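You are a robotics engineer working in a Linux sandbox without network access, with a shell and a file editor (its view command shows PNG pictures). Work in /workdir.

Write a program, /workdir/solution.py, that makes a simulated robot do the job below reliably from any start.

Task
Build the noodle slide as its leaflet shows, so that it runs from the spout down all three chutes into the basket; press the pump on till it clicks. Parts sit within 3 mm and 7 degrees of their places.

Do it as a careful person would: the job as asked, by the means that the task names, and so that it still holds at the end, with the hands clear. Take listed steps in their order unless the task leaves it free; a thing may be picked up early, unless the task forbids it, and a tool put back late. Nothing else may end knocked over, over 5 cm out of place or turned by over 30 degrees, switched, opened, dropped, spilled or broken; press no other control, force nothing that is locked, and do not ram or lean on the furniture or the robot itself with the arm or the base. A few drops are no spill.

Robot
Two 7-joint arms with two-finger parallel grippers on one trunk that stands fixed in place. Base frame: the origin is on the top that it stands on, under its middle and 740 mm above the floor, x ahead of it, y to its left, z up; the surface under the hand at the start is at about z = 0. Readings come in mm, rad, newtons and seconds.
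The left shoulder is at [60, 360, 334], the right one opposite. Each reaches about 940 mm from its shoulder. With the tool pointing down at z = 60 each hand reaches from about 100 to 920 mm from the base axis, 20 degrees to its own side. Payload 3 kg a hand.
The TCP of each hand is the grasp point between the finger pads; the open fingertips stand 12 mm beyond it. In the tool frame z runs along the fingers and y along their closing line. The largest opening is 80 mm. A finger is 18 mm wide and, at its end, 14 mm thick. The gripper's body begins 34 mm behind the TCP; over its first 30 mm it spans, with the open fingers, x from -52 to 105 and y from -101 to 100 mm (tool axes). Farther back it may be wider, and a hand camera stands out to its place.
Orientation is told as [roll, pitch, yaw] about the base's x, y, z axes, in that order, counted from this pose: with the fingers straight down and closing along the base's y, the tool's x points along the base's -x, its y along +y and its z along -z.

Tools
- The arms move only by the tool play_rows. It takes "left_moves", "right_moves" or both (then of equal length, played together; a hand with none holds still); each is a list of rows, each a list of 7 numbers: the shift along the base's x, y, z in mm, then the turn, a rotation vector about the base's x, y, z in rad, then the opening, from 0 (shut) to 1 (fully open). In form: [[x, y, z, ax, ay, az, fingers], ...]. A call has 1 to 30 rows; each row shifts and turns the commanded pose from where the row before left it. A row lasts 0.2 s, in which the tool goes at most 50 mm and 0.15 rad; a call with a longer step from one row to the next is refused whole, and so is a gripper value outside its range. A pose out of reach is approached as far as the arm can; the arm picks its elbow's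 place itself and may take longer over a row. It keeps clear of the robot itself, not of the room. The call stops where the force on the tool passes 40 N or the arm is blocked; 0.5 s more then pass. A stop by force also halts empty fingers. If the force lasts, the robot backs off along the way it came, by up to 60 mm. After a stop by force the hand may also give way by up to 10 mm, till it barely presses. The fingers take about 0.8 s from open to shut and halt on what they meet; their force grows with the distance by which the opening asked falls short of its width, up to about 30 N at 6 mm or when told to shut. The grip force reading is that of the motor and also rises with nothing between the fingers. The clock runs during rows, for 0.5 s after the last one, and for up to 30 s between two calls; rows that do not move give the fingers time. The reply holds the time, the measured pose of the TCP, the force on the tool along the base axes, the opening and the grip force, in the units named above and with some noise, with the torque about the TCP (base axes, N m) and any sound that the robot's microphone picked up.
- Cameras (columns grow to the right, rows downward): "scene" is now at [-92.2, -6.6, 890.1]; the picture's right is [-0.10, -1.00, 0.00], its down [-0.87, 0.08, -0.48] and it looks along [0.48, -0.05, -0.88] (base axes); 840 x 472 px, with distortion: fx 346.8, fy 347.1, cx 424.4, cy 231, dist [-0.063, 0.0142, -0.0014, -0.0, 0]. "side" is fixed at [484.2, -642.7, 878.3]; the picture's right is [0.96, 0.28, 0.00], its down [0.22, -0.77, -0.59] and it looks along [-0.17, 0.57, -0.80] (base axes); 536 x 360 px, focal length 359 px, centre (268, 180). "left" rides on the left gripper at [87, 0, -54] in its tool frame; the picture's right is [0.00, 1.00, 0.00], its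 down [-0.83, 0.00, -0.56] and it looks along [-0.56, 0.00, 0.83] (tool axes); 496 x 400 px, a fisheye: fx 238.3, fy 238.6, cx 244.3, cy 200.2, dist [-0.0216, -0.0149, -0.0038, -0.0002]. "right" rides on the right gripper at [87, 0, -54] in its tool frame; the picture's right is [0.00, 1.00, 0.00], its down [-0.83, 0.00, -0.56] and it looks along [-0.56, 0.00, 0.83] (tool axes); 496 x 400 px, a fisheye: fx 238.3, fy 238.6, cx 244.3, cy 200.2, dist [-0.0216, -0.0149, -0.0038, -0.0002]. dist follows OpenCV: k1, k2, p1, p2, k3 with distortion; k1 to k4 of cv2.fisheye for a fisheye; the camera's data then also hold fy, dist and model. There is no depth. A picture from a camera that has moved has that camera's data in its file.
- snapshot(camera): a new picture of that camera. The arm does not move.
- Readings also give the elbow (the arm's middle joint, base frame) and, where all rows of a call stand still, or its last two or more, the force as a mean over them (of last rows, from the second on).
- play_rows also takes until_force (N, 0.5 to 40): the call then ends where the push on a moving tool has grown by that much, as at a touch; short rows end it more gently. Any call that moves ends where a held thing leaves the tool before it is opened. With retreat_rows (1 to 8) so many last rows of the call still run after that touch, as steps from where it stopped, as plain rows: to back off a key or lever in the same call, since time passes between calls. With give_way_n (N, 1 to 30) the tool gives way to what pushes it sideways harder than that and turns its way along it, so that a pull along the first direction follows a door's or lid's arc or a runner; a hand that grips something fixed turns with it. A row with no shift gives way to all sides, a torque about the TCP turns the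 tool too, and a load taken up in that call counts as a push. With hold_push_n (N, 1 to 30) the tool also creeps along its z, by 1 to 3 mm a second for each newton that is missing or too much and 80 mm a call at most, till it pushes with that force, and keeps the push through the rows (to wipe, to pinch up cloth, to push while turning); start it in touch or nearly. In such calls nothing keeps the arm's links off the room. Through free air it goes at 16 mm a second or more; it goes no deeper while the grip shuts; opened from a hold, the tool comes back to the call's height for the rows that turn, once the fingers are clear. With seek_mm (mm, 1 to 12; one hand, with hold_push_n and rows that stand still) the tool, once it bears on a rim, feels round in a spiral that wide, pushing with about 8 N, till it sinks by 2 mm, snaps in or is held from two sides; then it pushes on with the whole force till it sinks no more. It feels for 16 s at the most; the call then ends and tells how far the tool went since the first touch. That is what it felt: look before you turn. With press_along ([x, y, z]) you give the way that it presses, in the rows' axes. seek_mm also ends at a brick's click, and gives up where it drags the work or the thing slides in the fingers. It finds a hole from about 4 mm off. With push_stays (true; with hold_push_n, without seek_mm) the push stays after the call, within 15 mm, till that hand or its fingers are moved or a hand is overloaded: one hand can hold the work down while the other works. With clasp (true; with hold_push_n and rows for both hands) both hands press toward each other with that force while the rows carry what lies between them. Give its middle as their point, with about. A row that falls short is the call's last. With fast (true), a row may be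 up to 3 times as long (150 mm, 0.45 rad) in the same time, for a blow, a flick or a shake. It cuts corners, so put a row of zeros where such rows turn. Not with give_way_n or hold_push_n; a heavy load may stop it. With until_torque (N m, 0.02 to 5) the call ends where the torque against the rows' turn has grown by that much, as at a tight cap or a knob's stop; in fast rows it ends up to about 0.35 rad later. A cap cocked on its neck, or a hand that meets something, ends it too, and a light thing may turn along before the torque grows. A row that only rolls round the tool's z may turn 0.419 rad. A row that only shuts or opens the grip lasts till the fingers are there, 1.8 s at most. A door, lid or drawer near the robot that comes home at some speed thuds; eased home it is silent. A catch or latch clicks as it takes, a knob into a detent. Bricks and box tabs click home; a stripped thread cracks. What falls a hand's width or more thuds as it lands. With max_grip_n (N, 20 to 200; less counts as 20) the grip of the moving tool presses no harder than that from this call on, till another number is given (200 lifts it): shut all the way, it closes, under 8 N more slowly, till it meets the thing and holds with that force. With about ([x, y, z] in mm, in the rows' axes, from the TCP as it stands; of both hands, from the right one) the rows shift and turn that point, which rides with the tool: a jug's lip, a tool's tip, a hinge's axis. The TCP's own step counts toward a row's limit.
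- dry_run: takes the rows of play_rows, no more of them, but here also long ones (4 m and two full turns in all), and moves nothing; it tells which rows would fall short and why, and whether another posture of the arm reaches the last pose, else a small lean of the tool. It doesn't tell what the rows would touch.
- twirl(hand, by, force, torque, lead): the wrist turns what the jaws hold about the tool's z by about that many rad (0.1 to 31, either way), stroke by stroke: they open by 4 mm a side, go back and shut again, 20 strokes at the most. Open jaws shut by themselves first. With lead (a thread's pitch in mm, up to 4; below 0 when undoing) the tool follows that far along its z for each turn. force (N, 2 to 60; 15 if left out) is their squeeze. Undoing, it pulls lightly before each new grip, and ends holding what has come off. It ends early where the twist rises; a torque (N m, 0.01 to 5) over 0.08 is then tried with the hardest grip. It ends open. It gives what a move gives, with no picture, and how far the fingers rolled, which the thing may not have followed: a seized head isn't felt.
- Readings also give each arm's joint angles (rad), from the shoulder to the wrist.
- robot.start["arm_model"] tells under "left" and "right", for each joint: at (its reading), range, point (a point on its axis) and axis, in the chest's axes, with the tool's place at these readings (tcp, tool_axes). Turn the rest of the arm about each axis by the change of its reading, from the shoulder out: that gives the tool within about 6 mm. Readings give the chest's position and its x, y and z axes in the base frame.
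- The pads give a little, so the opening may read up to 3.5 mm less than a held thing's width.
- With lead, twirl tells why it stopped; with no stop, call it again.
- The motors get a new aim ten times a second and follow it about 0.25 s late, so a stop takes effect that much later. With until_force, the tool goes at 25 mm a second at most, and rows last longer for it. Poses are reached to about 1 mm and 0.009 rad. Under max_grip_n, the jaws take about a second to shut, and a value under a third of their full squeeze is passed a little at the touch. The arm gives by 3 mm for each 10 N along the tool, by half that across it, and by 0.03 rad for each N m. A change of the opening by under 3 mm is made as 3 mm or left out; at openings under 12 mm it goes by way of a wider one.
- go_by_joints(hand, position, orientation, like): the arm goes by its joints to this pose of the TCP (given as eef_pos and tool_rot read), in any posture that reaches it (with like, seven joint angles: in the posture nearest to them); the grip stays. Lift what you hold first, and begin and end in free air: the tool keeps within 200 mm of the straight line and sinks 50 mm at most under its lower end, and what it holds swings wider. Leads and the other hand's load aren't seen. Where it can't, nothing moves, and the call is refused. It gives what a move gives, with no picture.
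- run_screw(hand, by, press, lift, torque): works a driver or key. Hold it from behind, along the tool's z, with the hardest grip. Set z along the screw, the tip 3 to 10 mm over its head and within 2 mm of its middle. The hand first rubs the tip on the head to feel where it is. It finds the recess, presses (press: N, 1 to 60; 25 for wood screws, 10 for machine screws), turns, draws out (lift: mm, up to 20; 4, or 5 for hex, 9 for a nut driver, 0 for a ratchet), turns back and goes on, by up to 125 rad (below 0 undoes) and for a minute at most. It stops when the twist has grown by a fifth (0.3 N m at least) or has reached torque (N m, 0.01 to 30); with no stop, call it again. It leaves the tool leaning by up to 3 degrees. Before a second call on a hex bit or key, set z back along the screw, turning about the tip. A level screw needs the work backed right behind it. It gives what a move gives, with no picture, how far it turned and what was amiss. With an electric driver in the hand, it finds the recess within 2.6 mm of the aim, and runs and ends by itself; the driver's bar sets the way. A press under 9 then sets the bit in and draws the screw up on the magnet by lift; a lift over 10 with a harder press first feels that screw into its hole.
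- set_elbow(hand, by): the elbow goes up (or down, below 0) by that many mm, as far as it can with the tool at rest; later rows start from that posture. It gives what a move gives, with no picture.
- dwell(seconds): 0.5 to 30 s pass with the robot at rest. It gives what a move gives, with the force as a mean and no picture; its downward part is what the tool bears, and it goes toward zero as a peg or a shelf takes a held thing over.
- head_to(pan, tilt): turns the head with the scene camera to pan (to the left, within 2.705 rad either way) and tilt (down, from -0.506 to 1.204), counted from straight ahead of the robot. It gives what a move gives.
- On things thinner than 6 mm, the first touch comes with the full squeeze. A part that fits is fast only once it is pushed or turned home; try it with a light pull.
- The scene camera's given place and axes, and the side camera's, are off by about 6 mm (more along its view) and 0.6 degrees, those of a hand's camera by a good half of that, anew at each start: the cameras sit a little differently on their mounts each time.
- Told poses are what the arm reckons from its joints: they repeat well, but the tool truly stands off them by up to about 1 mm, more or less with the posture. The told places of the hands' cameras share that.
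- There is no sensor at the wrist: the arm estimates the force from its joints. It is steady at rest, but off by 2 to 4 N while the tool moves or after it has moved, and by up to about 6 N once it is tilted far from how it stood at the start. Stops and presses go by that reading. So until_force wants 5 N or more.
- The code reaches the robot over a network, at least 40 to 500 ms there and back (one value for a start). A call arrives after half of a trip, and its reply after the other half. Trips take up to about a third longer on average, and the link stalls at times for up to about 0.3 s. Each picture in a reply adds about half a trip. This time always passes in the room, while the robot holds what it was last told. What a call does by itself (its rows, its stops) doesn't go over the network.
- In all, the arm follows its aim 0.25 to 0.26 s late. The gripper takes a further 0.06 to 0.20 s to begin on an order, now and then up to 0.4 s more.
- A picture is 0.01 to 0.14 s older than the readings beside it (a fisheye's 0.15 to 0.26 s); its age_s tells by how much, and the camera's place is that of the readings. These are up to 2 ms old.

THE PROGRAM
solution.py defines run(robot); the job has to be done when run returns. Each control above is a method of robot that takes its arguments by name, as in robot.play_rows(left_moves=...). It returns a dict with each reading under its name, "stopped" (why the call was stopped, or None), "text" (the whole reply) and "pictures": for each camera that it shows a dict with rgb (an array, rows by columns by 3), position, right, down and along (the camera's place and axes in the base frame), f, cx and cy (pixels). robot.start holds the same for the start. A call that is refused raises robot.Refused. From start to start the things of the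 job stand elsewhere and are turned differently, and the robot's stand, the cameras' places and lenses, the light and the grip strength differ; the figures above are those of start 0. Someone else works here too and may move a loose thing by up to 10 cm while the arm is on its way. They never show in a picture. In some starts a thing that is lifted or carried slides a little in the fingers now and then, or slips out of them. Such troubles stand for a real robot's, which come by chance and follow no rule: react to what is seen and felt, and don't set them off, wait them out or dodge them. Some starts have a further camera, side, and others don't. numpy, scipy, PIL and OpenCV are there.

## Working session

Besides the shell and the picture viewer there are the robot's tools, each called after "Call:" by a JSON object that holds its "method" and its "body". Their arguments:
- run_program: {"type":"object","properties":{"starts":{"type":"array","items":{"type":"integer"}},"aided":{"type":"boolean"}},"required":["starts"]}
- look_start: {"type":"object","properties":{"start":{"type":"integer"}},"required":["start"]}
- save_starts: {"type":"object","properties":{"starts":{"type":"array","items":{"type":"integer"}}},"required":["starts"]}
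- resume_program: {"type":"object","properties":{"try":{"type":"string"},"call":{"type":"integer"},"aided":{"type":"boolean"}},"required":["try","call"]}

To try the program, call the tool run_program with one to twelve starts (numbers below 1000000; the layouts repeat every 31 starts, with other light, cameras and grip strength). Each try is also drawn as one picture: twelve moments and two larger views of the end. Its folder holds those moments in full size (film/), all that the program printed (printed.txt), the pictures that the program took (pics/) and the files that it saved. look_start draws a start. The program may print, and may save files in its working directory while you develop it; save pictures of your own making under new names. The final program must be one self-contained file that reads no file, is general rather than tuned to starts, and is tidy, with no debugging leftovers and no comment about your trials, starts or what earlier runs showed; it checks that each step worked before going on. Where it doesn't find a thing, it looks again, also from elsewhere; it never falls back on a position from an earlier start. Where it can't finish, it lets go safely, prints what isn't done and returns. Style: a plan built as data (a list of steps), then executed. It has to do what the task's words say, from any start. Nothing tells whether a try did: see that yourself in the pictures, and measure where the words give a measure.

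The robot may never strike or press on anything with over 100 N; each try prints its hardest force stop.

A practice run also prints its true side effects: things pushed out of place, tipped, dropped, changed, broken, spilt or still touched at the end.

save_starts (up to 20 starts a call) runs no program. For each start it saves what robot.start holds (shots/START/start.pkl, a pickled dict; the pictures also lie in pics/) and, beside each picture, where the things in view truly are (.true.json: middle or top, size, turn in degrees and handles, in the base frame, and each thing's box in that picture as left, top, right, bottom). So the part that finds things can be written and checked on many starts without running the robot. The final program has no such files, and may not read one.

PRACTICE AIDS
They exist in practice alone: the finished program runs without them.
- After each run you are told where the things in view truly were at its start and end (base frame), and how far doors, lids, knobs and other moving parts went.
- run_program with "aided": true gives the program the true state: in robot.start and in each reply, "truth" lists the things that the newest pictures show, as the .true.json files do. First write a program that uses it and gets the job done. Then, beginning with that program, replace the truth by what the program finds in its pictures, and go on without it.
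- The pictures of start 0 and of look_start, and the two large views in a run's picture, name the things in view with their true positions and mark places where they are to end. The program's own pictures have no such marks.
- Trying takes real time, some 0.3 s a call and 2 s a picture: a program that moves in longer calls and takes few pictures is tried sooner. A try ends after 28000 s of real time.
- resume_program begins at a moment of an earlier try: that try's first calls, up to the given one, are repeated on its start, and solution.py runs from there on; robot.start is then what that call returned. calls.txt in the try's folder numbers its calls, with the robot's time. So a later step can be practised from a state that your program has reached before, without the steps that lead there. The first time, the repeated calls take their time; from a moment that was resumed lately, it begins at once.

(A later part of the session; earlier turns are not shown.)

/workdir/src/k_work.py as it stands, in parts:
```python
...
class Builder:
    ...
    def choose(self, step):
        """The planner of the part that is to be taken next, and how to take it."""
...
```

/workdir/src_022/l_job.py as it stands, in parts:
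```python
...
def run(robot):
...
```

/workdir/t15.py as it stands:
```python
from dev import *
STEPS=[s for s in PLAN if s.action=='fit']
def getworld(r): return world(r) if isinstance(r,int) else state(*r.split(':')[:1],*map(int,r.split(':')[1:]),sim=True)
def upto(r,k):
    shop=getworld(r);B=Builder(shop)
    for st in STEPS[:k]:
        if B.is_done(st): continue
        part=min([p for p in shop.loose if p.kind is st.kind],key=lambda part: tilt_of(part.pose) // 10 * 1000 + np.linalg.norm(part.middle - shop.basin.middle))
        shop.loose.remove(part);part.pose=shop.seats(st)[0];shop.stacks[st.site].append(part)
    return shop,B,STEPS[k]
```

```bash
cd /workdir && for r in 028_start124 028_start130 030_start139 030_start142; do echo $r $(grep effort runs/$r/notes.txt | awk '{printf "%s:%s ",$3,$4}'); done; uptime; export OMP_NUM_THREADS=1 OPENBLAS_NUM_THREADS=1; cat > x17.py <<'EOF'
from t15 import *
import cProfile,pstats
shop,B,st=upto('030_start142:47',1)
cProfile.run('B.choose(st)','tmp/prof');pstats.Stats('tmp/prof').sort_stats('cumtime').print_stats(14)
EOF
timeout 300 python x17.py | cut -c1-130 | tail -20
```

```text
028_start124 pump:1 pump:1 chute:c0 joint:c2 joint:1 joint:4 joint:a chute:1
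028_start130 dish:1 pump:1 pump:1 joint:1 joint:1 joint:1 joint:1 joint:3 joint:1 chute:1
030_start139 dish:c2 dish:c2 dish:c2 dish:1 pump:1 pump:1 joint:1 spout:3
030_start142 pump:1 pump:1 joint:1 joint:1
 17:21:26 up  9:57,  0 users,  load average: 1.85, 1.81, 1.23
   Ordered by: cumulative time
   List reduced from 276 to 14 due to restriction <14>

   ncalls  tottime  percall  cumtime  percall filename:lineno(function)
        1    0.000    0.000   27.706   27.706 {built-in method builtins.exec}
        1    0.000    0.000   27.706   27.706 <string>:1(<module>)
        1    0.000    0.000   27.706   27.706 /workdir/src/k_work.py:40(choose)
        1    0.001    0.001   27.669   27.669 /workdir/src/i_plan.py:302(best_pick)
       67    0.005    0.000   25.195    0.376 /workdir/src/i_plan.py:213(delivery)
       70    0.036    0.001   20.762    0.297 /workdir/src/h_room.py:115(path)
     4323    0.104    0.000   11.149    0.003 /workdir/src/h_room.py:63(is_clear)
     4761    5.491    0.001    9.673    0.002 /workdir/src/h_room.py:58(load_gap)
     8207    2.183    0.000    8.451    0.001 /workdir/src/c_arm.py:139(solve)
      432    0.006    0.000    7.669    0.018 {built-in method builtins.all}
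     3387    0.016    0.000    7.589    0.002 /workdir/src/h_room.py:130(<genexpr>)
      575    0.043    0.000    7.301    0.013 /workdir/src/h_room.py:84(ascent)
     1792    0.074    0.000    6.994    0.004 /workdir/src/c_arm.py:165(follow)
   446190    4.505    0.000    4.505    0.000 {method 'reduce' of 'numpy.ufunc' objects}
```

```bash
cd /workdir && ls && wc -l src/* && cat build.py
```

```text
build.py
cal2.pkl
dev.py
devtail.py
e_1.py
e_2.py
e_3.py
e_dry.py
e_dry2.py
e_res.py
e_survey.py
e_unwind.py
ed.py
exp1.py
exp2.py
explib.py
gfit.py
lg.py
mounts.pkl
moves.pkl
ov.sh
pics
pv.py
ref.pkl
res.sh
resm.sh
rp.py
runs
shapes_dev.py
shots
solution.py
src
src_022
src_old1
src_old2
start0
sub.py
t1.py
t10.py
t11.py
t12.py
t13.py
t14.py
t15.py
t16.py
t17.py
t18.py
t19.py
t2.py
t20.py
t21.py
t22.py
t23.py
t24.py
t25.py
t26.py
t27.py
t28.py
t3.py
t30.py
t31.py
t32.py
t33.py
t34.py
t35.py
t36.py
t37.py
t38.py
t39.py
t4.py
t40.py
t41.py
t5.py
t6.py
t7.py
t8.py
t9.py
tmp
tools.py
tr.sh
u1.py
u2.py
u3.py
u4.py
u5.py
u6.py
u7.py
u8.py
u9.py
v1.py
v10.py
v11.py
v2.py
v3.py
v4.py
v5.py
v6.py
v7.py
v8.py
v9.py
w1.py
w2.py
w3.py
w4.py
w5.py
w6.py
why.py
why2.py
why3.py
x1.py
x10.py
x11.py
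x12.py
x13.py
x14.py
x15.py
x16.py
x17.py
x2.py
x3.py
x4.py
x5.py
x6.py
x7.py
x8.py
x9.py
    99 src/a_geometry.py
   117 src/b_shapes.py
   135 src/b_tkinds.py
   198 src/c_arm.py
    35 src/d_colours.py
   100 src/d_views.py
   163 src/e_fit.py
   197 src/f_find.py
   109 src/g_rig.py
   151 src/h_room.py
   316 src/i_plan.py
   466 src/j_shop.py
   341 src/k_work.py
    83 src/l_job.py
  2510 total
import glob,sys,re
src=''.join(open(f).read() for f in sorted(glob.glob('/workdir/src/[a-w]_*.py')))
if len(sys.argv)>1 and sys.argv[1]=='final':
    src=''.join(l for l in src.splitlines(True) if '#DEV' not in l)
else:
    src+=open('/workdir/devtail.py').read()
    if len(sys.argv)>1: src+=open(sys.argv[1]).read()
    else: src+="\n_run=run\ndef run(robot): dev_run(robot,_run)\n"
open('/workdir/solution.py','w').write(src)
compile(src,'solution.py','exec')
```

```bash
cd /workdir && cat src/h_room.py
```

```text
# ---------------------------------------------------------------------------
# Free space, and paths through it
# ---------------------------------------------------------------------------

FLOOR = 9.0             # just above the boards that the parts lie on
HIGH = 400.0            # a hand at this height is well above everything
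TIGHT, ROOMY = 1.5, 16.0
GUARDED = np.outer((-30, -150), Z)      # points of a hand that the robot keeps off the other arm's shoulder,
GUARD = 200.0                           # and by how much
WRIGGLES = [np.array([0, 0, rise, 0, 0, 0]) + sign * step     # small steps up, with a shift or a tilt
            for rise, sign, step in itertools.product((8, 25), (1, -1), np.diag([25, 25, 0, 0.1, 0.1, 0])[:5])]
HEAD_STAND = np.concatenate([thinned(cylinder(55, z, z + 1).reshape(-1, 3), 5) for z in range(0, 900, 15)])


@dataclass(eq=False)
class Stance:
    """An arm's hand, its pose, joint angles and opening, and the points of what it holds (in the tool frame)."""
    hand: str
    tool: np.ndarray
    q: np.ndarray
    opening: float = MAX_OPENING
    load: np.ndarray = field(default_factory=lambda: np.zeros((0, 3)))


class Room:
    """What one arm has to keep clear of: the things, the table, the other arm, and all beyond the workplace."""

    def __init__(self, rig, hand, things, other, bounds, floor):
        self.hand, self.arm, self.bounds, self.floor = hand, rig.arms[hand], bounds, floor
        self.middle = np.array([420, bounds[:, 1].mean() + 100 * SIDE[hand]])
        far_arm = rig.arms[other.hand]
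        self.far_balls, self.far_berth, self.far_shoulder = far_arm.balls(other.q)[0], far_arm.berth, far_arm.shoulder
        far_hand = apply(other.tool, np.concatenate([hand_skin(round(other.opening)), other.load]))
        cloud = Cloud(np.concatenate([HEAD_STAND, far_hand, *(thing.skin for thing in things)]))
        self.tree, self.hand_gap = cloud.tree, cloud.gap
        self.near = self.arm.ball_link <= 1
        self.bodies = np.concatenate([self.arm.trunk, far_arm.trunk, np.column_stack([self.far_balls, far_arm.ball_radius])])

    def link_gap(self, q, tools, opening):
        """The least gap of the links to anything, and of the hand to the links, over many postures."""
        balls, radii = self.arm.balls(q), self.arm.ball_radius
        moving = self.arm.ball_link > 1
        centres, sizes = balls[:, moving], radii[moving]
        gaps = [(self.tree.query(centres, distance_upper_bound=100)[0] - sizes).min(),
                (centres[..., 2] - sizes).min() - self.floor,
                (centres[..., :2] - sizes[:, None] - self.bounds[0]).min(),
                (self.bounds[1] - centres[..., :2] - sizes[:, None]).min(),
                (np.linalg.norm(centres[:, :, None] - self.far_balls, axis=3) - sizes[:, None] - self.far_berth).min()]
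        berth = np.concatenate([self.arm.berth[self.near], self.far_berth])
        for tool, own in zip(tools, balls):
            others = apply(inv(tool), np.concatenate([own[self.near], self.far_balls]))
            gaps.append((box_distances(others, hand_boxes(opening)) - berth).min())
            gaps.append(np.linalg.norm(apply(tool, GUARDED) - self.far_shoulder, axis=1).min() - GUARD)
        return min(gaps)

    def load_gap(self, load):
        """The least gap of carried points to anything, up to FAR."""
        to_arms = np.linalg.norm(load[:, None] - self.bodies[:, :3], axis=2) - self.bodies[:, 3]
        return min(to_arms.min(initial=FAR), self.tree.query(load, distance_upper_bound=FAR)[0].min(initial=FAR))

    def is_clear(self, stance, tools, margin):
        """Whether the hand and its load keep a margin at all these poses."""
        corners = box_corners(hand_boxes(stance.opening))
        for tool in tools:
            extent, load = apply(tool, corners), apply(tool, stance.load)
            if (min(extent[:, 2].min(), load[:, 2].min(initial=np.inf)) < self.floor + margin
                    or (extent[:, :2] < self.bounds[0]).any() or (extent[:, :2] > self.bounds[1]).any()
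                    or self.hand_gap(tool, stance.opening) < margin or self.load_gap(load) < margin):
                return False
        return True

    def postures(self, tool, opening, like=None, margin=10):
        """Good joint angles for a tool pose, best first, as (cost, angles)."""
        (options,), (reached,) = self.arm.postures(tool)
        found = []
        for q in options[reached]:
            if self.arm.slack(q) > 0.06 and (gap := self.link_gap(q, [tool], opening)) > margin:
                change = 0 if like is None else 0.3 * np.abs(q - like).sum()
                found.append((self.arm.strain(q) + max(0.0, 10 - gap) + change, q))
        return sorted(found, key=lambda entry: entry[0])

    def ascent(self, stance, height):
        """Up to a height, if need be slanting inwards or off the shoulder: the poses and the angles at the top, or None."""
        rise, here = max(0.0, height - stance.tool[2, 3]), place_of(stance.tool)[:2]
        inwards, outwards = self.middle - here, unit(here - self.arm.shoulder[:2])
        slants = itertools.product((0.3 * inwards, 70 * outwards, 0.6 * inwards, 140 * outwards), (0.4 * rise, 0))
        for aside, straight in ((np.zeros(2), rise), *slants):
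            corner, top = raised(stance.tool, straight), shift(*aside, rise) @ stance.tool
            first, second = evenly([stance.tool, corner]), evenly([corner, top]) if aside.any() else []
            postures = self.arm.follow(stance.q, first + second)
            if (postures is not None and self.link_gap(postures, first + second, stance.opening) > 0
                    and self.is_clear(stance, first, TIGHT) and self.is_clear(stance, second[1:], ROOMY / 2)):
                return first + second, postures[-1]
        return None

    def escape(self, stance):
        """Like ascent, up above everything, but by a winding way where the arm is too cramped for a plain one."""
        plain, ways = self.ascent(stance, HIGH), [([stance.tool], stance.q)]
        for _ in range(0 if plain else 60):
            poses, q = ways.pop()
            if poses[-1][2, 3] > HIGH:
                return poses, q
            for pose in (nudged(poses[-1], step) for step in WRIGGLES):
                after = self.arm.follow(q, [pose])
                if (after is not None and self.link_gap(after, [pose], stance.opening) > 0
                        and self.is_clear(stance, [pose], min(ROOMY / 2, TIGHT * len(poses)))):
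                    ways.append(([*poses, pose], after[0]))
            if not ways:
                break
            ways.sort(key=lambda way: way[0][-1][2, 3] - 12 * self.arm.strain(way[1]) - 3 * len(way[0]))
        return plain

    def path(self, start, goal, q):
        """Up, across and down to a tool pose: the poses on the way and the stance at the end, or None."""
        end = Stance(start.hand, goal, q, start.opening, start.load)
        for lift in (0, 30, 70, 120, 180, 250):
            height = min(start.tool[2, 3], goal[2, 3]) + lift
            rising = self.ascent(start, height)
            sinking = rising and self.ascent(end, height)
            if not sinking:
                continue
            up, over = rising[0][-1], sinking[0][-1]
            arc = self.arm.tools(np.linspace(rising[1], sinking[1], 8))
            arc = [nudged(pose, step_between(arc[0], up) * (1 - t) + step_between(arc[-1], over) * t)
                   for pose, t in zip(arc, np.linspace(0, 1, 8))]
            across = evenly(arc)
            near = [min(gap_between(pose, tool)[0] for tool in (start.tool, goal)) < 15 for pose in across]
            if all(self.is_clear(start, [pose], TIGHT if close else ROOMY) for pose, close in zip(across, near)):
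                poses = rising[0] + across + sinking[0][-2::-1] + [goal]
                postures = self.arm.follow(start.q, poses)
                if postures is not None and self.link_gap(postures[::2], poses[::2], start.opening) > 0:
                    return poses, Stance(start.hand, goal, postures[-1], start.opening, start.load)
        return None


def raised(pose, height):
    return shift(0, 0, height) @ pose


def backed(tool, distance):
    return tool @ shift(0, 0, -distance)


def evenly(poses, mm=35.0, rad=0.12):
    """Poses a row apart along the line through the given ones."""
    steps = [step_between(a, b) for a, b in zip(poses, poses[1:])]
    rows = np.cumsum([0] + [max(np.linalg.norm(s[:3]) / mm, np.linalg.norm(s[3:]) / rad, 1e-6) for s in steps])
    places = np.interp(np.linspace(0, rows[-1], int(rows[-1]) + 2)[1:-1], rows, np.arange(len(poses)))
    return [nudged(poses[int(t)], steps[int(t)] * (t % 1)) for t in places] + [poses[-1]]
```

```bash
cd /workdir && cat src/a_geometry.py src/b_shapes.py src/b_tkinds.py
```

```text
import collections
import functools
import itertools
from dataclasses import dataclass, field, replace

import cv2
import numpy as np
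from scipy import ndimage
from scipy.spatial import cKDTree
from scipy.spatial.transform import Rotation

# ---------------------------------------------------------------------------
# Geometry. Lengths are in mm; a pose is a 4 x 4 matrix.
# ---------------------------------------------------------------------------

X, Y, Z = np.eye(3)
FINGERS_DOWN = np.diag([-1.0, 1.0, -1.0, 1.0])


def unit(v):
    return v / (np.linalg.norm(v, axis=-1, keepdims=True) + 1e-12)


def shift(*offset):
    T = np.eye(4)
    T[:3, 3] = np.ravel(offset)
    return T


def spin(vector):
    """The pose that turns by a rotation vector."""
    T = np.eye(4)
    T[:3, :3] = cv2.Rodrigues(np.array(vector, float))[0]
    return T


def turn(axis, degrees):
    return spin(unit(np.asarray(axis, float)) * np.radians(degrees))


def frame(x, z, origin):
    """The pose with this z axis, and an x axis as near to x as can be."""
    z = unit(np.asarray(z, float))
    y = unit(np.cross(z, x))
    T = shift(origin)
    T[:3, :3] = np.column_stack([np.cross(y, z), y, z])
    return T


def inv(T):
    return np.linalg.inv(T)


def apply(T, points):
    return np.asarray(points) @ T[:3, :3].T + T[:3, 3]


def place_of(T):
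    return T[:3, 3]


def nudged(T, step):
    """The pose shifted by step[:3] and turned by step[3:] about its origin."""
    return shift(place_of(T) + step[:3]) @ spin(step[3:]) @ shift(-place_of(T)) @ T


def step_between(A, B):
    """The step that nudges A onto B."""
    vector = Rotation.from_matrix(B[:3, :3] @ A[:3, :3].T).as_rotvec()
    return np.concatenate([place_of(B) - place_of(A), vector])


def gap_between(A, B):
    """Distance in mm and angle in degrees between two poses."""
    step = step_between(A, B)
    return np.linalg.norm(step[:3]), np.degrees(np.linalg.norm(step[3:]))


def poses_between(A, B, mm, rad):
    """Evenly spaced poses after A, up to B."""
    step = step_between(A, B)
    count = int(max(np.linalg.norm(step[:3]) / mm, np.linalg.norm(step[3:]) / rad)) + 1
    return [nudged(A, step * (i + 1) / count) for i in range(count)]


def yaw_of(T):
    return np.degrees(np.arctan2(T[1, 0] - T[0, 1], T[0, 0] + T[1, 1]))


def tilt_of(T):
    return np.degrees(np.arccos(np.clip(T[2, 2], -1, 1)))


def upright(x, y, z, yaw):
    return shift(x, y, z) @ turn(Z, yaw)


def wrap(angle, period=360.0):
    return (angle + period / 2) % period - period / 2


# ---------------------------------------------------------------------------
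# Shapes of the parts. Each has its origin in the middle of its foot, z up.
# ---------------------------------------------------------------------------

PEG_LENGTH = 14.0
COLOURS = ("green", "blue", "red", "yellow", "dark", "straw", "white", "pale", "any")


class Mesh:
    """Coloured sheets of quads, with samples along their edges (to fit) and on their faces (to collide)."""

    def __init__(self, *sheets, spacing=2.5):
        self.sheets, self.patches = sheets, []
        triangles, edges, colours = [], [], []
        for colour, grid in sheets:
            a, b, c, d = grid[:-1, :-1], grid[:-1, 1:], grid[1:, 1:], grid[1:, :-1]
            normals = unit(np.cross(c - a, d - b))
            triangles += [np.stack(t, axis=2).reshape(-1, 3, 3) for t in ((a, b, c), (a, c, d))]
            rings = np.concatenate([normals[:1], normals, normals[-1:]])
            closed = np.allclose(grid[:, 0], grid[:, -1])
            ends = (normals[:, -1:], normals[:, :1]) if closed else (normals[:, :1], normals[:, -1:])
            columns = np.concatenate([ends[0], normals, ends[1]], axis=1)
            last = -1 if closed else None
            edges += [np.stack([grid[:, :-1], grid[:, 1:], rings[:-1], rings[1:]], axis=2).reshape(-1, 4, 3),
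                      np.stack([grid[:-1], grid[1:], columns[:, :-1], columns[:, 1:]], axis=2)[:, :last].reshape(-1, 4, 3)]
            colours += [COLOURS.index(colour)] * (len(edges[-1]) + len(edges[-2]))
            quads = np.stack([a, b, c, d], axis=2).reshape(-1, 4, 3)
            self.patches.append((colour, thinned(np.concatenate([quad_samples(q, spacing) for q in quads]), spacing)))
        triangles = np.concatenate(triangles)
        normals = np.cross(triangles[:, 1] - triangles[:, 0], triangles[:, 2] - triangles[:, 0])
        solid = np.linalg.norm(normals, axis=1) > 1e-6
        self.triangles, self.normals = triangles[solid], unit(normals[solid])
        self._sample_edges(np.concatenate(edges), np.array(colours), spacing)
        self.skin = np.concatenate([points for _, points in self.patches])
        self.sparse_skin = thinned(self.skin, 5)
        self.corners = np.unique(self.triangles.reshape(-1, 3).round(3), axis=0)
        self.middle = (self.corners.min(axis=0) + self.corners.max(axis=0)) / 2
        self.radius = np.linalg.norm(self.corners - self.middle, axis=1).max()

    def _sample_edges(self, edges, colours, spacing):
        length = np.linalg.norm(edges[:, 1] - edges[:, 0], axis=1)
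        bend = np.sum(edges[:, 2] * edges[:, 3], axis=1)
        keep = (length > 0.1) & (bend < 0.9999)
        edges, length, bend, colours = edges[keep], length[keep], bend[keep], colours[keep]
        count = np.maximum(np.round(length / spacing), 1).astype(int)
        index = np.repeat(np.arange(len(edges)), count)
        along = np.concatenate([(np.arange(n) + 0.5) / n for n in count])[:, None]
        self.edge_points = edges[index, 0] * (1 - along) + edges[index, 1] * along
        self.edge_spans = ((edges[:, 1] - edges[:, 0]) / count[:, None])[index]
        self.edge_faces = edges[index, 2:]
        self.edge_sharp = bend[index] < 0.8
        self.edge_colours = colours[index]

    def depth(self, eye, rays):
        """How far unit rays from the eye go till they meet the mesh (inf where they miss)."""
        corners = self.triangles - eye
        offsets = np.sum(corners[:, 0] * self.normals, axis=1)
        facing = offsets < 0
        corners, offsets, normals = corners[facing], offsets[facing], self.normals[facing]
        sides = np.cross(corners, np.roll(corners, -1, axis=1)).astype(np.float32)
        single = rays.astype(np.float32)
        ray, face = np.nonzero((single @ sides[:, 0].T <= 0) & (single @ sides[:, 1].T <= 0)
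                               & (single @ sides[:, 2].T <= 0))
        depth = np.full(len(rays), np.inf)
        np.minimum.at(depth, ray, np.abs(offsets[face] / (np.sum(rays[ray] * normals[face], axis=1) - 1e-9)))
        return depth


def quad_samples(quad, spacing):
    sides = np.linalg.norm(quad - np.roll(quad, -1, axis=0), axis=1)
    s, t = (np.linspace(0, 1, int(max(sides[i], sides[i + 2]) / spacing) + 2) for i in (0, 1))
    s, t = s[:, None, None], t[None, :, None]
    return ((1 - t) * ((1 - s) * quad[0] + s * quad[1]) + t * ((1 - s) * quad[3] + s * quad[2])).reshape(-1, 3)


def thinned(points, spacing):
    """One of the points from each cube of this size."""
    return points[np.unique(np.floor(points / spacing).astype(int), axis=0, return_index=True)[1]]


def lathe(profile, sides=24, sweep=(0, 360)):
    """A profile of (radius, height), listed with the solid on its left, turned about z."""
    radius, height = np.transpose(profile)[:, :, None]
    angle = np.radians(np.linspace(*sweep, sides + 1))
    return np.stack(np.broadcast_arrays(radius * np.cos(angle), radius * np.sin(angle), height), axis=2)


def square(profile):
    """Like lathe, with a square section; the profile gives half widths."""
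    return lathe([(r * np.sqrt(2), z) for r, z in profile], 4, (45, 405))


def tray(half_x, half_y, profile):
    """Like lathe, drawn out to a rectangle with round corners."""
    quarters = [lathe(profile, 3, (90 * k, 90 * k + 90)) + [sx * half_x, sy * half_y, 0]
                for k, (sx, sy) in enumerate([(1, 1), (-1, 1), (-1, -1), (1, -1)])]
    return np.concatenate(quarters + [quarters[0][:, :1]], axis=1)


def peg(z):
    return square([(6, z), (6, z + PEG_LENGTH - 1.5), (4.5, z + PEG_LENGTH), (0, z + PEG_LENGTH)])


def socket():
    """The mouth of the socket in a part's foot."""
    return square([(0, -0.05), (6.4, -0.05), (6.4, 0.05)])


def trough(start, end, outer, inner):
    """The lower half of a pipe that runs along x."""
    angle = np.radians(np.linspace(180, 360, 13))
    arc = np.column_stack([np.zeros(13), np.cos(angle), np.sin(angle)])
    section = np.concatenate([arc * outer, arc[::-1] * inner, arc[:1] * outer])
    core = np.concatenate([arc, arc[::-1], arc[:1]]) * (outer + inner) / 2
    return np.stack([core + X * start, section + X * start, section + X * end, core + X * end])


@dataclass(eq=False)
class Grip:
    """A way to take a part: the pads' middle on the origin of the pose, closing along its y."""
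    pose: np.ndarray
    width: float
    pitches: tuple          # degrees by which the hand may lean about the closing line
    cost: float = 0.0
    all_round: bool = True  # it may be turned about the part's axis


@dataclass(eq=False)
class Kind:
    name: str
    colour: str             # what it is looked for by
    mesh: Mesh
    attitudes: tuple = ((0, 0),)    # (roll, pitch) in degrees, in which it can come to rest
    grips: tuple = ()
    rivals: tuple = ()      # moves of it that leave it looking much the same
    count: int = 1
    round_body: bool = False
    keyed: bool = False     # round, but for a square socket
    top: float = 0.0        # height of the face under its peg
    band: float = 200.0     # it is looked for up to this height
    yaws: tuple = ()        # the ways it can face, if not all
    blind: tuple = ()       # directions from which it is seen end on, and does not show how it leans

    @property
    def hides_socket(self):
        """Whether only a look from below tells how it is turned."""
        return self.keyed and not self.top


POSTS = {"black post": ("dark", -108.0, 70.0), "red post": ("red", -30.0, 8.0),
         "first green post": ("green", 37.5, -70.0), "second green post": ("green", 90.0, 17.5),
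         "third green post": ("green", 2.5, 70.0)}
POST_TOP, BASIN_FLOOR, BASIN_RIM, RING = 36.0, 4.0, (140.0, 115.0), (-76.0, -62.0)
CHUTE_AXIS = shift(0, 0, 42.3) @ turn(Y, 5)
TUMBLED = tuple((0, pitch) for pitch in (0, 23, 45, 65, 90, 112))
STEEP, SIDEWAYS = (0, 15, 30, 45), (60, 75, 90, 105, 120, 135, 150, 180)
AWKWARD = 5.0           # the cost of a grip that is for need only


def cylinder(radius, low, high, sides=24):
    return lathe([(0, low), (radius, low), (radius, high), (0, high)], sides)


def basin_mesh():
    sheets = [("blue", tray(123.65, 98.25, [(0, 0), (8, 0), (11, 34.3), (8.8, 34.3), (5.8, BASIN_FLOOR)]))]
    for colour, x, y in POSTS.values():
        sheets += [(colour, cylinder(15.45, 0, POST_TOP) + [x, y, 0]), (colour, peg(POST_TOP) + [x, y, 0])]
    around = np.radians(np.arange(-90, 271, 30))
    tube = np.column_stack([32.2 + 2 * np.cos(around), 11.9 + 2 * np.sin(around)])
    return Mesh(*sheets, ("white", lathe(tube) + [*RING, 0]), spacing=3.5)


def leaflet_mesh():
    section = np.array([[0, -97, 5], [0, -95, 4], [0, 56, 265], [0, 54, 266], [0, -97, 5]], float)
    core = np.tile(section[:4].mean(axis=0), (5, 1))
    return Mesh(("white", np.stack([core - X * 210, section - X * 210, section + X * 210, core + X * 210])), spacing=7)


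def chute_mesh():
    end_plate = lathe([(0, -87.5), (19.5, -87.5), (19.5, -85.5), (0, -85.5)], 12, (-90, 90))
    return Mesh(("green", apply(CHUTE_AXIS, trough(-87.5, 87.4, 20.0, 16.9))),
                ("green", apply(CHUTE_AXIS @ turn(Y, 90), end_plate)),
                ("green", cylinder(12.7, 0, 23)), spacing=3)


def spout_mesh():
    nozzle = lathe([(0, 12.7), (5.6, 12.7), (5.6, 28.5), (3, 32), (0, 32)], 12) + [42.3, 0, 0]
    return Mesh(("yellow", cylinder(13.6, 0, 35.7)), ("yellow", nozzle),
                ("yellow", apply(shift(0, 0, 28.2) @ turn(Y, 90), cylinder(5.5, 10, 42, 12))))


def dish_mesh():
    bowl = lathe([(0, 0), (13.9, 0), (13.9, 15.1), (26.9, 34.3), (21, 28.9)])
    return Mesh(("red", bowl), ("any", lathe([(21, 28.9), (0, 28.9)])), ("any", socket()))


def basket_mesh():
    profile = [(0, 0), (28.9, 0), (38, 49.6), (41.1, 50.5), (38.1, 50.6), (26.9, 2.7), (0, 2.7)]
    return Mesh(("straw", lathe(profile, 32)), spacing=3)


def pad_mesh():
    """The back half of a finger's pad, in the tool frame with the hand shut."""
    outline = np.array([[1, 0, -1], [-1, 0, -1], [-1, 0, 1], [1, 0, 1], [1, 0, -1]]) * [9.8, 0, 7.07]
    return Mesh(("dark", np.stack([outline + 3 * Y, outline + 9.2 * Y, 0 * outline + 9.2 * Y]) + 1.33 * Z), spacing=1)


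def pegged_kind(name, colour, peg_colour, radius, height, low_grip, **more):
    grips = [Grip(shift(0, 0, height - 8.5), 2 * radius, STEEP), Grip(shift(0, 0, low_grip), 2 * radius, SIDEWAYS),
             Grip(shift(0, 0, height - 10), 2 * radius, SIDEWAYS[:4], 3.0),
             *(Grip(shift(0, 0, z), 2 * radius, (45, *SIDEWAYS[:6]), AWKWARD) for z in (4, height / 2, height - 4))]
    if height + PEG_LENGTH < 65:
        grips.append(Grip(shift(0, 0, (height + PEG_LENGTH) / 2) @ turn(X, 90), height + PEG_LENGTH, (0,), AWKWARD))
    mesh = Mesh((colour, cylinder(radius, 0, height)), (peg_colour, peg(height)), ("any", socket()))
    end_for_end = shift(0, 0, height) @ turn(X, 180)
    return Kind(name, colour, mesh, grips=grips, rivals=(end_for_end,), round_body=True, keyed=True, top=height, **more)


def chute_grips():
    """Across the trough, by the foot, or by one wall at an angle below its rim."""
    grips = [Grip(CHUTE_AXIS @ shift(x, 0, -1), 40.0, (0, 15, 30), abs(x) / 20, False) for x in range(-60, 61, 20)]
    grips.append(Grip(shift(0, 0, 6) @ turn(Z, 90), 25.6, SIDEWAYS, all_round=False))
    for x, side, angle in itertools.product((0, -25, 25, -50, 50), (0, 180), (20, 30)):
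        inner, rim = 16.9 * np.cos(np.radians(angle)), 16.9 * np.sin(np.radians(angle))
        wall = shift(x, 0, 0) @ turn(Z, side) @ turn(X, -angle) @ shift(0, (20 + inner) / 2, 10 - rim)
        grips.append(Grip(CHUTE_AXIS @ wall, 20 - inner, (0, 15), AWKWARD + abs(x) / 20, False))
    return grips


PAD = Kind("pad", "dark", pad_mesh())
FOOT = Kind("foot of an arm", "white", Mesh(("white", cylinder(88, 0, 150)), spacing=4))
BASIN = Kind("basin", "blue", basin_mesh(), rivals=(turn(Z, 180),))
LEAFLET = Kind("leaflet", "white", leaflet_mesh(), band=50.0, yaws=tuple(range(-120, -59, 4)),
               rivals=tuple(shift(x, 0, 0) for x in range(-190, 191, 20)))
JOINT = pegged_kind("joint", "green", "pale", 15.05, 42.0, 9.5, attitudes=TUMBLED, count=6)
PUMP = pegged_kind("pump", "dark", "dark", 20.0, 45.0, 11, attitudes=TUMBLED)
RISER = pegged_kind("riser", "white", "white", 12.0, 140.0, 80, attitudes=((0, 0), (0, 90)))
DISH = Kind("dish", "red", dish_mesh(), ((0, 0), (0, 30), (0, 69), (0, 180)), round_body=True, keyed=True,
            grips=(Grip(shift(0, 0, 33.5), 53.6, (0, 15, 30)), Grip(shift(0, 0, 5.5), 27.8, (75, 90, 105, 120, 150, 180))))
BASKET = Kind("basket", "straw", basket_mesh(), ((0, 0), (0, 13), (0, 76), (0, 180)), round_body=True,
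              grips=(Grip(shift(0, 36, 39) @ turn(X, -12.5), 5.0, STEEP), Grip(shift(0, 0, 9), 63.0, SIDEWAYS, 3.0)))
SPOUT = Kind("spout", "yellow", spout_mesh(),
             ((0, 0), (0, 22), (0, -22), (25, 0), (-25, 0), (90, 10), (-90, 10), (180, 0)), blind=(Z,),
             grips=(Grip(shift(0, 0, 26), 27.6, STEEP), Grip(shift(0, 0, 9), 27.6, SIDEWAYS),
                    Grip(shift(0, 0, 17.85) @ turn(X, 90), 35.7, (0,), AWKWARD),
                    *(Grip(shift(27, 0, 28.2) @ turn(X, roll), 11.0, STEEP[:3], AWKWARD, False) for roll in range(0, 360, 30))))
CHUTE = Kind("chute", "green", chute_mesh(),
             ((0, 0), (0, 12), (0, -14), (0, -24), (22, 0), (-22, 0), (80, 0), (-80, 0), (180, -5)),
             chute_grips(), (turn(Z, 180), CHUTE_AXIS @ turn(Z, 180) @ inv(CHUTE_AXIS)), count=3, blind=(X, -X))
PARTS = (BASKET, DISH, PUMP, SPOUT, CHUTE, JOINT, RISER)
```

```bash
cd /workdir && cat src/i_plan.py
```

```text
# ---------------------------------------------------------------------------
# Choosing grasps, hand-overs and ways
# ---------------------------------------------------------------------------

STAND_OFF = 70.0        # the hand looks at a part from this far before it takes it and after it has left it
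LIFT = 55.0
HOVER = PEG_LENGTH + 24.0


@dataclass(eq=False)
class Grasp:
    tool: np.ndarray        # in the part's frame
    width: float
    opening: float          # of the fingers as they come and go
    cost: float = 0.0
    rough: bool = False     # the part may shift as the fingers shut

    @property
    def lean(self):
        return tilt_of(self.tool @ FINGERS_DOWN)

    def shows(self, kind):
        """Whether the hand's camera can tell how the part sits."""
        eye = self.tool[:3, :3] @ unit(place_of(CAMERA_ON_TOOL))
        return all(eye @ direction < 0.925 for direction in kind.blind)


@dataclass
class Pick:
    hand: str
    grasp: Grasp
    q: np.ndarray           # at the stand-off
    lifted: Stance = None
    cost: float = 0.0


@dataclass
class HandOver:
    meeting: np.ndarray     # the part's pose
    giver_q: np.ndarray
    taker: Pick


@dataclass
class Delivery:
    seat: np.ndarray
    q: np.ndarray           # at the hover
    cost: float


@dataclass(frozen=True)
class Effort:
    """How far the planner goes to find a way."""
    fine: bool              # more grasps, with less room to spare
    lean: float             # degrees by which the hand may lean as it sets the part down
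    hand_overs: int
    rough: bool = False     # pinches, in place of the kind's own grasps


EFFORTS = (Effort(False, 55, 0), Effort(False, 55, 1), Effort(True, 55, 0), Effort(True, 55, 1),
           Effort(True, 100, 0), Effort(True, 100, 1))
ASIDE = (Effort(False, 55, 0), Effort(True, 65, 0))     # for setting a part down on the way
ANYHOW = (*ASIDE, Effort(True, 65, 0, rough=True))      # for getting it out of the way


def grasps_of(kind, pose, fine):
    """The grasps of a part, with some closing level however it lies."""
    level = np.degrees(np.arctan2(pose[2, 1], pose[2, 0])) if tilt_of(pose) > 8 else 0.0
    stride, leeway, found = (0.5, 8.0, []) if fine else (1.0, 14.0, [])
    for grip in (grip for grip in kind.grips if fine or grip.cost < AWKWARD):
        bearings = level + np.arange(0, 360, 15 * stride) if grip.all_round else [0]
        pitches = np.interp(np.arange(0, len(grip.pitches) - 0.9, stride), range(len(grip.pitches)), grip.pitches)
        flips = (0,) if grip.all_round and np.allclose(grip.pose[:2, 2:], 0) else (0, 180)
        for pitch, flip in itertools.product(np.unique(wrap(np.append(pitches, -pitches))), flips):
            tool = grip.pose @ turn(Y, pitch) @ turn(Z, flip) @ FINGERS_DOWN @ shift(0, 0, -PAD_MIDDLE)
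            found += [Grasp(turn(Z, b) @ tool, grip.width, grip.width + leeway, grip.cost) for b in bearings]
    return found


def pinches_of(kind, pose):
    """Rough grasps, wherever the part is narrow enough between two even sides."""
    skin, found = apply(pose, kind.mesh.skin), []
    for yaw, pitch, roll in itertools.product(range(0, 360, 12), (0, 15, -15, 30, -30, 45, -45, 57, -57), (0, 20, -20)):
        axes = turn(Z, yaw) @ turn(Y, pitch) @ turn(X, roll) @ FINGERS_DOWN
        x, y, z = (skin @ axes[:3, :3]).T
        for middle in np.arange(x.min(), x.max(), max(6.0, np.ptp(x) / 12)):
            aside, fitting = np.abs(x - middle), []
            for depth in (9, 12, 15, 18, 21, 24):
                tip = z[aside < 9].min() + depth
                within, around = y[(aside < 8) & (z < tip - 1) & (z > tip - 19)], y[(aside < 12) & (z < tip + 3)]
                if len(within) > 8 and np.ptp(within) > max(4, np.ptp(around) - 2) and np.ptp(around) < MAX_OPENING - 12:
                    tool = inv(pose) @ axes @ shift(middle, (around.min() + around.max()) / 2, tip - 12)
                    cost = np.linalg.norm(place_of(tool) - kind.mesh.middle) / 12 + 22 / depth
                    fitting.append(Grasp(tool, np.ptp(within), round(np.ptp(around)) + 10.0, cost, rough=True))
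            fitting = [grasp for grasp in fitting if depth_in_floor(kind, pose, grasp) < 0.7]
            found += fitting[:1] + fitting[1:][-1:]
    return found


@functools.cache
def all_grasps(kind, fine):
    return [grasp for grasp in grasps_of(kind, np.eye(4), fine) if grasp.cost < AWKWARD]


def kept_still(kind, grasp, before, after):
    """The grasp, turned back by as much as a round part is newly seen to be turned about its axis."""
    back = turn(Z, -yaw_of(inv(before) @ after) if kind.round_body else 0)
    return replace(grasp, tool=back @ grasp.tool)


def load_of(kind, grasp):
    return apply(inv(grasp.tool), kind.mesh.sparse_skin)


@functools.cache
def cloud_of(kind):
    return Cloud(kind.mesh.skin)


def fits_round(kind, grasp):
    """Whether the fingers can come down on the part and shut without meeting it elsewhere."""
    gap = cloud_of(kind).gap
    return (gap(grasp.tool, grasp.width + 4) > 0.3
            and all(gap(backed(grasp.tool, d), grasp.opening) > 1.5 for d in (0, 15, 30)))


def depth_in_floor(kind, pose, grasp):
    """By how much the open hand would be too low for what the part rests on."""
    ground = np.clip(apply(pose, kind.mesh.corners)[:, 2].min(), 0, FLOOR)
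    heights = apply(pose @ grasp.tool, box_corners(hand_boxes(grasp.opening)))[:, 2]
    return max(0.0, ground + 2 - heights.min(), FLOOR + 2 - heights[:8 * len(PALM_BOXES)].min())


class Planner:
    """Finds how a part can get from a pose to one of some seats.

    With a goal, these are stops on the way there; for clearing, they are only places out of the way."""

    def __init__(self, shop, part, pose, seats, goal=(), clearing=False):
        self.shop, self.part, self.kind, self.pose = shop, part, part.kind, pose
        self.seats, self.goal, self.clearing = seats, goal, clearing
        self.rooms = {hand: shop.room(hand, without=part, other=shop.resting(OTHER[hand])) for hand in SIDE}
        self.picks, self.seatings = functools.cache(self._picks), functools.cache(self._seatings)
        self.dead_ends = {}

    def leads_on(self, seat):
        if self.goal and id(seat) not in self.dead_ends:
            onward = Planner(self.shop, self.part, seat, self.goal)
            self.dead_ends[id(seat)] = not any(onward.best_pick(effort) for effort in EFFORTS[:2])
        return not self.dead_ends.get(id(seat))

    def has_failed(self, pose):
        return any(np.less(gap_between(pose, bad), within).all() for bad, within in self.shop.failed)

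    def pick_by(self, hand, grasp, margin):
        """How a hand gets to a grasp of the part and lifts it, or None."""
        room, tool, opening = self.rooms[hand], self.pose @ grasp.tool, grasp.opening
        coming = [backed(tool, d) for d in (15, 30, 50, STAND_OFF)]
        going = [raised(tool, z) for z in (20, 40, LIFT)]
        gap = room.hand_gap(tool, opening)
        if (gap < 2 or self.has_failed(tool) or not fits_round(self.kind, grasp)
                or any(room.hand_gap(t, opening) < 2 for t in coming + going)):
            return None
        load = load_of(self.kind, grasp)
        if min(room.load_gap(apply(t, load)) for t in going[1:]) < TIGHT:
            return None
        for strain, q in room.postures(tool, opening, margin=margin):
            before, after = room.arm.follow(q, coming), room.arm.follow(q, going)
            if before is not None and after is not None and room.link_gap(before, coming, opening) > 0:
                lifted = Stance(hand, going[-1], after[-1], grasp.width, load)
                across = max(0.0, -SIDE[hand] * tool[1, 3] - 180) / 30
                return Pick(hand, grasp, before[-1], lifted, grasp.cost + strain + across + max(0.0, 12 - gap) / 3)
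        return None

    def _picks(self, hand, fine, rough):
        """Ways for a hand to take the part where it lies."""
        options = []
        for grasp in pinches_of(self.kind, self.pose) if rough else grasps_of(self.kind, self.pose, fine):
            tool = self.pose @ grasp.tool
            tilt, slant = tilt_of(tool @ FINGERS_DOWN), np.degrees(np.arcsin(min(1.0, abs(tool[2, 1]))))
            short = depth_in_floor(self.kind, self.pose, grasp) / -tool[2, 2] if tilt < 62 else np.inf
            if short < 5:
                cost = grasp.cost + tilt / 15 + slant / 20 + short / 3 + (grasp.lean / 15 if grasp.lean < 55 and not rough else 0)
                options.append(replace(grasp, tool=backed(grasp.tool, short), cost=cost))
        picks = (self.pick_by(hand, grasp, 0 if fine else 10) for grasp in sorted(options, key=lambda g: g.cost))
        return list(itertools.islice(filter(None, picks), 150 if fine else 60))

    def standing_off(self, pick):
        return Stance(pick.hand, backed(self.pose @ pick.grasp.tool, STAND_OFF), pick.q, pick.grasp.opening)

    def can_get_to(self, pick):
        return self.rooms[pick.hand].ascent(self.standing_off(pick), HIGH) is not None

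    def _seatings(self, hand, grasp, lean):
        """The seats at which this hand can set the part down and let go, leaning by so many degrees at most."""
        room, opening, found = self.rooms[hand], grasp.opening, []
        for seat in self.seats if self.goal or self.clearing or grasp.shows(self.kind) else ():
            tool = seat @ grasp.tool
            if tilt_of(tool @ FINGERS_DOWN) > lean:
                continue
            going = [backed(tool, d) for d in (25, 50, STAND_OFF)]
            gap = min(room.hand_gap(t, opening) for t in (tool, raised(tool, 20), raised(tool, HOVER), *going))
            if gap < 3 or depth_in_floor(self.kind, seat, grasp) > 2:
                continue
            for strain, q in room.postures(tool, opening)[:1]:
                before, after = room.arm.follow(q, [raised(tool, HOVER)]), room.arm.follow(q, going)
                if before is not None and after is not None and room.link_gap(after, going, opening) > 0:
                    found.append(Delivery(seat, before[-1], strain + max(0.0, 14 - gap) / 3))
        return found

    def delivery(self, stance, grasp, effort):
        """How the holding hand gets the part to a seat, or None."""
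        room = self.rooms[stance.hand]
        options = [replace(option, cost=option.cost + 0.25 * np.abs(option.q - stance.q).max())
                   for option in self.seatings(stance.hand, grasp, effort.lean) if not self.dead_ends.get(id(option.seat))]
        for option in sorted(options, key=lambda option: option.cost)[:6]:
            tool = option.seat @ grasp.tool
            way = room.path(stance, raised(tool, HOVER), option.q)
            if way and room.arm.follow(way[1].q, [tool, backed(tool, STAND_OFF)]) is not None and self.leads_on(option.seat):
                return option
        return None

    def takers(self, giver, grasp, effort):
        """Grasps by which the other hand can take the part from this one, best first."""
        holding = Cloud(apply(grasp.tool, hand_skin(round(grasp.width))))
        leaving = Cloud(np.concatenate([apply(backed(grasp.tool, d), hand_skin(round(grasp.opening))) for d in (0, 25)]))
        last, options, found = effort.hand_overs == 1, [], []
        for other in all_grasps(self.kind, effort.fine):
            apart = np.degrees(np.arccos(np.clip(other.tool[:3, 2] @ grasp.tool[:3, 2], -1, 1)))
            if apart > 65 and not (last and other.lean > effort.lean - 8):
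                options.append((other.cost + last * other.lean / 8 + max(0, 100 - apart) / 20, other))
        for cost, other in sorted(options, key=lambda entry: entry[0]):
            gap = leaving.gap(other.tool, other.width)
            for d in (0, 20, 45) if gap > 3 else ():
                gap = min(gap, holding.gap(backed(other.tool, d), other.opening))
            if gap > 3 and fits_round(self.kind, other):
                onward = [option.cost for option in self.seatings(OTHER[giver], other, effort.lean)] if last else [0]
                if onward:
                    found.append((cost + max(0.0, 10 - gap) / 2 + min(onward), other))
            if len(found) == 8:
                break
        return [other for _, other in sorted(found, key=lambda entry: entry[0])]

    def meetings(self, giver, grasp, other):
        """Poses of the part at which both hands can hold it, best first, with both arms' angles."""
        arms, side = self.shop.rig.arms, SIDE[giver]
        ahead, back = grasp.tool[:3, 2], other.tool[:3, 2]
        middle = np.clip(self.shop.middle, -100, 100)
        ups = [-back, -back - ahead / 2, -back - ahead]
        if np.linalg.norm(back + ahead) < 0.5:
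            ups = [sign * np.cross(grasp.tool[:3, 1], ahead) for sign in (1, -1)]
        places = [(x, middle + y * side, z) for x, y, z in itertools.product((300, 400), (-170, 0, 170), (230, 330))]
        places = [p for p in places if all(np.linalg.norm(p[:2] - arm.shoulder[:2]) > 290 for arm in arms.values())]
        poses = []
        for up, swing in itertools.product(ups, (0, -30, 30, -60, 60)):
            turned = turn(Z, swing - 90 * side) @ inv(frame(ahead - back, up, place_of(grasp.tool)))
            poses += [shift(place) @ turned for place in places]
        poses = np.array(poses)
        costs, angles = poses[:, 2, 3] / 200, []
        for hand, tool in ((giver, grasp.tool), (OTHER[giver], other.tool)):
            q, reached = arms[hand].postures(poses @ tool, (0.0, -0.8, 0.8))
            strain = 12 * np.maximum(0, 0.45 - arms[hand].slack(q)) + 0.5 * np.abs(q[..., 2])
            strain[~reached] = np.inf
            costs = costs + strain.min(axis=1)
            angles.append(q[np.arange(len(q)), strain.argmin(axis=1)])
        return [(poses[k], angles[0][k], angles[1][k]) for k in np.argsort(costs)[:60] if costs[k] < 7]

    def roomy_meetings(self, stance, grasp, other):
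        """Those meetings that are well clear of all else, and that the taker can get to."""
        giver, taker = stance.hand, OTHER[stance.hand]
        for meeting, giver_q, taker_q in self.meetings(giver, grasp, other):
            giving = replace(stance, tool=meeting @ grasp.tool, q=giver_q)
            taking = Stance(taker, meeting @ other.tool, taker_q, other.width, load_of(self.kind, other))
            if self.has_failed(meeting) or not all(self.rooms[s.hand].is_clear(s, [s.tool], FAR - 1) for s in (giving, taking)):
                continue
            room = self.shop.room(taker, without=self.part, other=giving)
            coming = room.arm.follow(taker_q, [backed(taking.tool, d) for d in (35, STAND_OFF)])
            if coming is not None and room.link_gap(taker_q, [taking.tool], other.width) > 15:
                waiting = Stance(taker, backed(taking.tool, STAND_OFF), coming[-1], other.opening)
                if room.ascent(waiting, HIGH):
                    yield HandOver(meeting, giver_q, Pick(taker, other, coming[-1], taking))

    def hand_over(self, stance, grasp, effort):
        """How the holding hand passes the part on, so that it gets to a seat, or None."""
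        room, rest = self.rooms[stance.hand], replace(effort, hand_overs=effort.hand_overs - 1)
        for other in self.takers(stance.hand, grasp, effort)[:3]:
            for plan in itertools.islice(self.roomy_meetings(stance, grasp, other), 5):
                giving = plan.meeting @ grasp.tool
                way = room.path(stance, giving, plan.giver_q)
                if (way and room.arm.follow(way[1].q, [backed(giving, d) for d in (35, STAND_OFF)]) is not None
                        and self.onward(plan.taker.lifted, other, [rest])):
                    return plan
        return None

    def onward(self, stance, grasp, efforts=EFFORTS):
        """What the holding hand is to do next: a delivery, a hand-over or None."""
        plans = ((self.hand_over if effort.hand_overs else self.delivery)(stance, grasp, effort) for effort in efforts)
        return next(filter(None, plans), None)

    def best_pick(self, effort):
        """The best way to take the part that leads on to a seat, or None."""
        picks = sorted((pick for hand in SIDE for pick in self.picks(hand, effort.fine, effort.rough)), key=lambda pick: pick.cost)
        if effort.rough:
            return next((pick for pick in picks[::len(picks) // 25 + 1]
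                         if all(map(self.rooms[pick.hand].escape, (pick.lifted, self.standing_off(pick))))), None)
        if effort.hand_overs:
            picks = itertools.islice(filter(self.can_get_to, picks), 30 // effort.hand_overs ** 2)
            return next((pick for pick in picks if self.hand_over(pick.lifted, pick.grasp, effort)), None)
        least, best = np.inf, None
        for pick in picks:
            found = pick.cost < least - 0.5 and self.delivery(pick.lifted, pick.grasp, effort)
            if found and pick.cost + found.cost < least and self.can_get_to(pick):
                least, best = pick.cost + found.cost, pick
        return best
```

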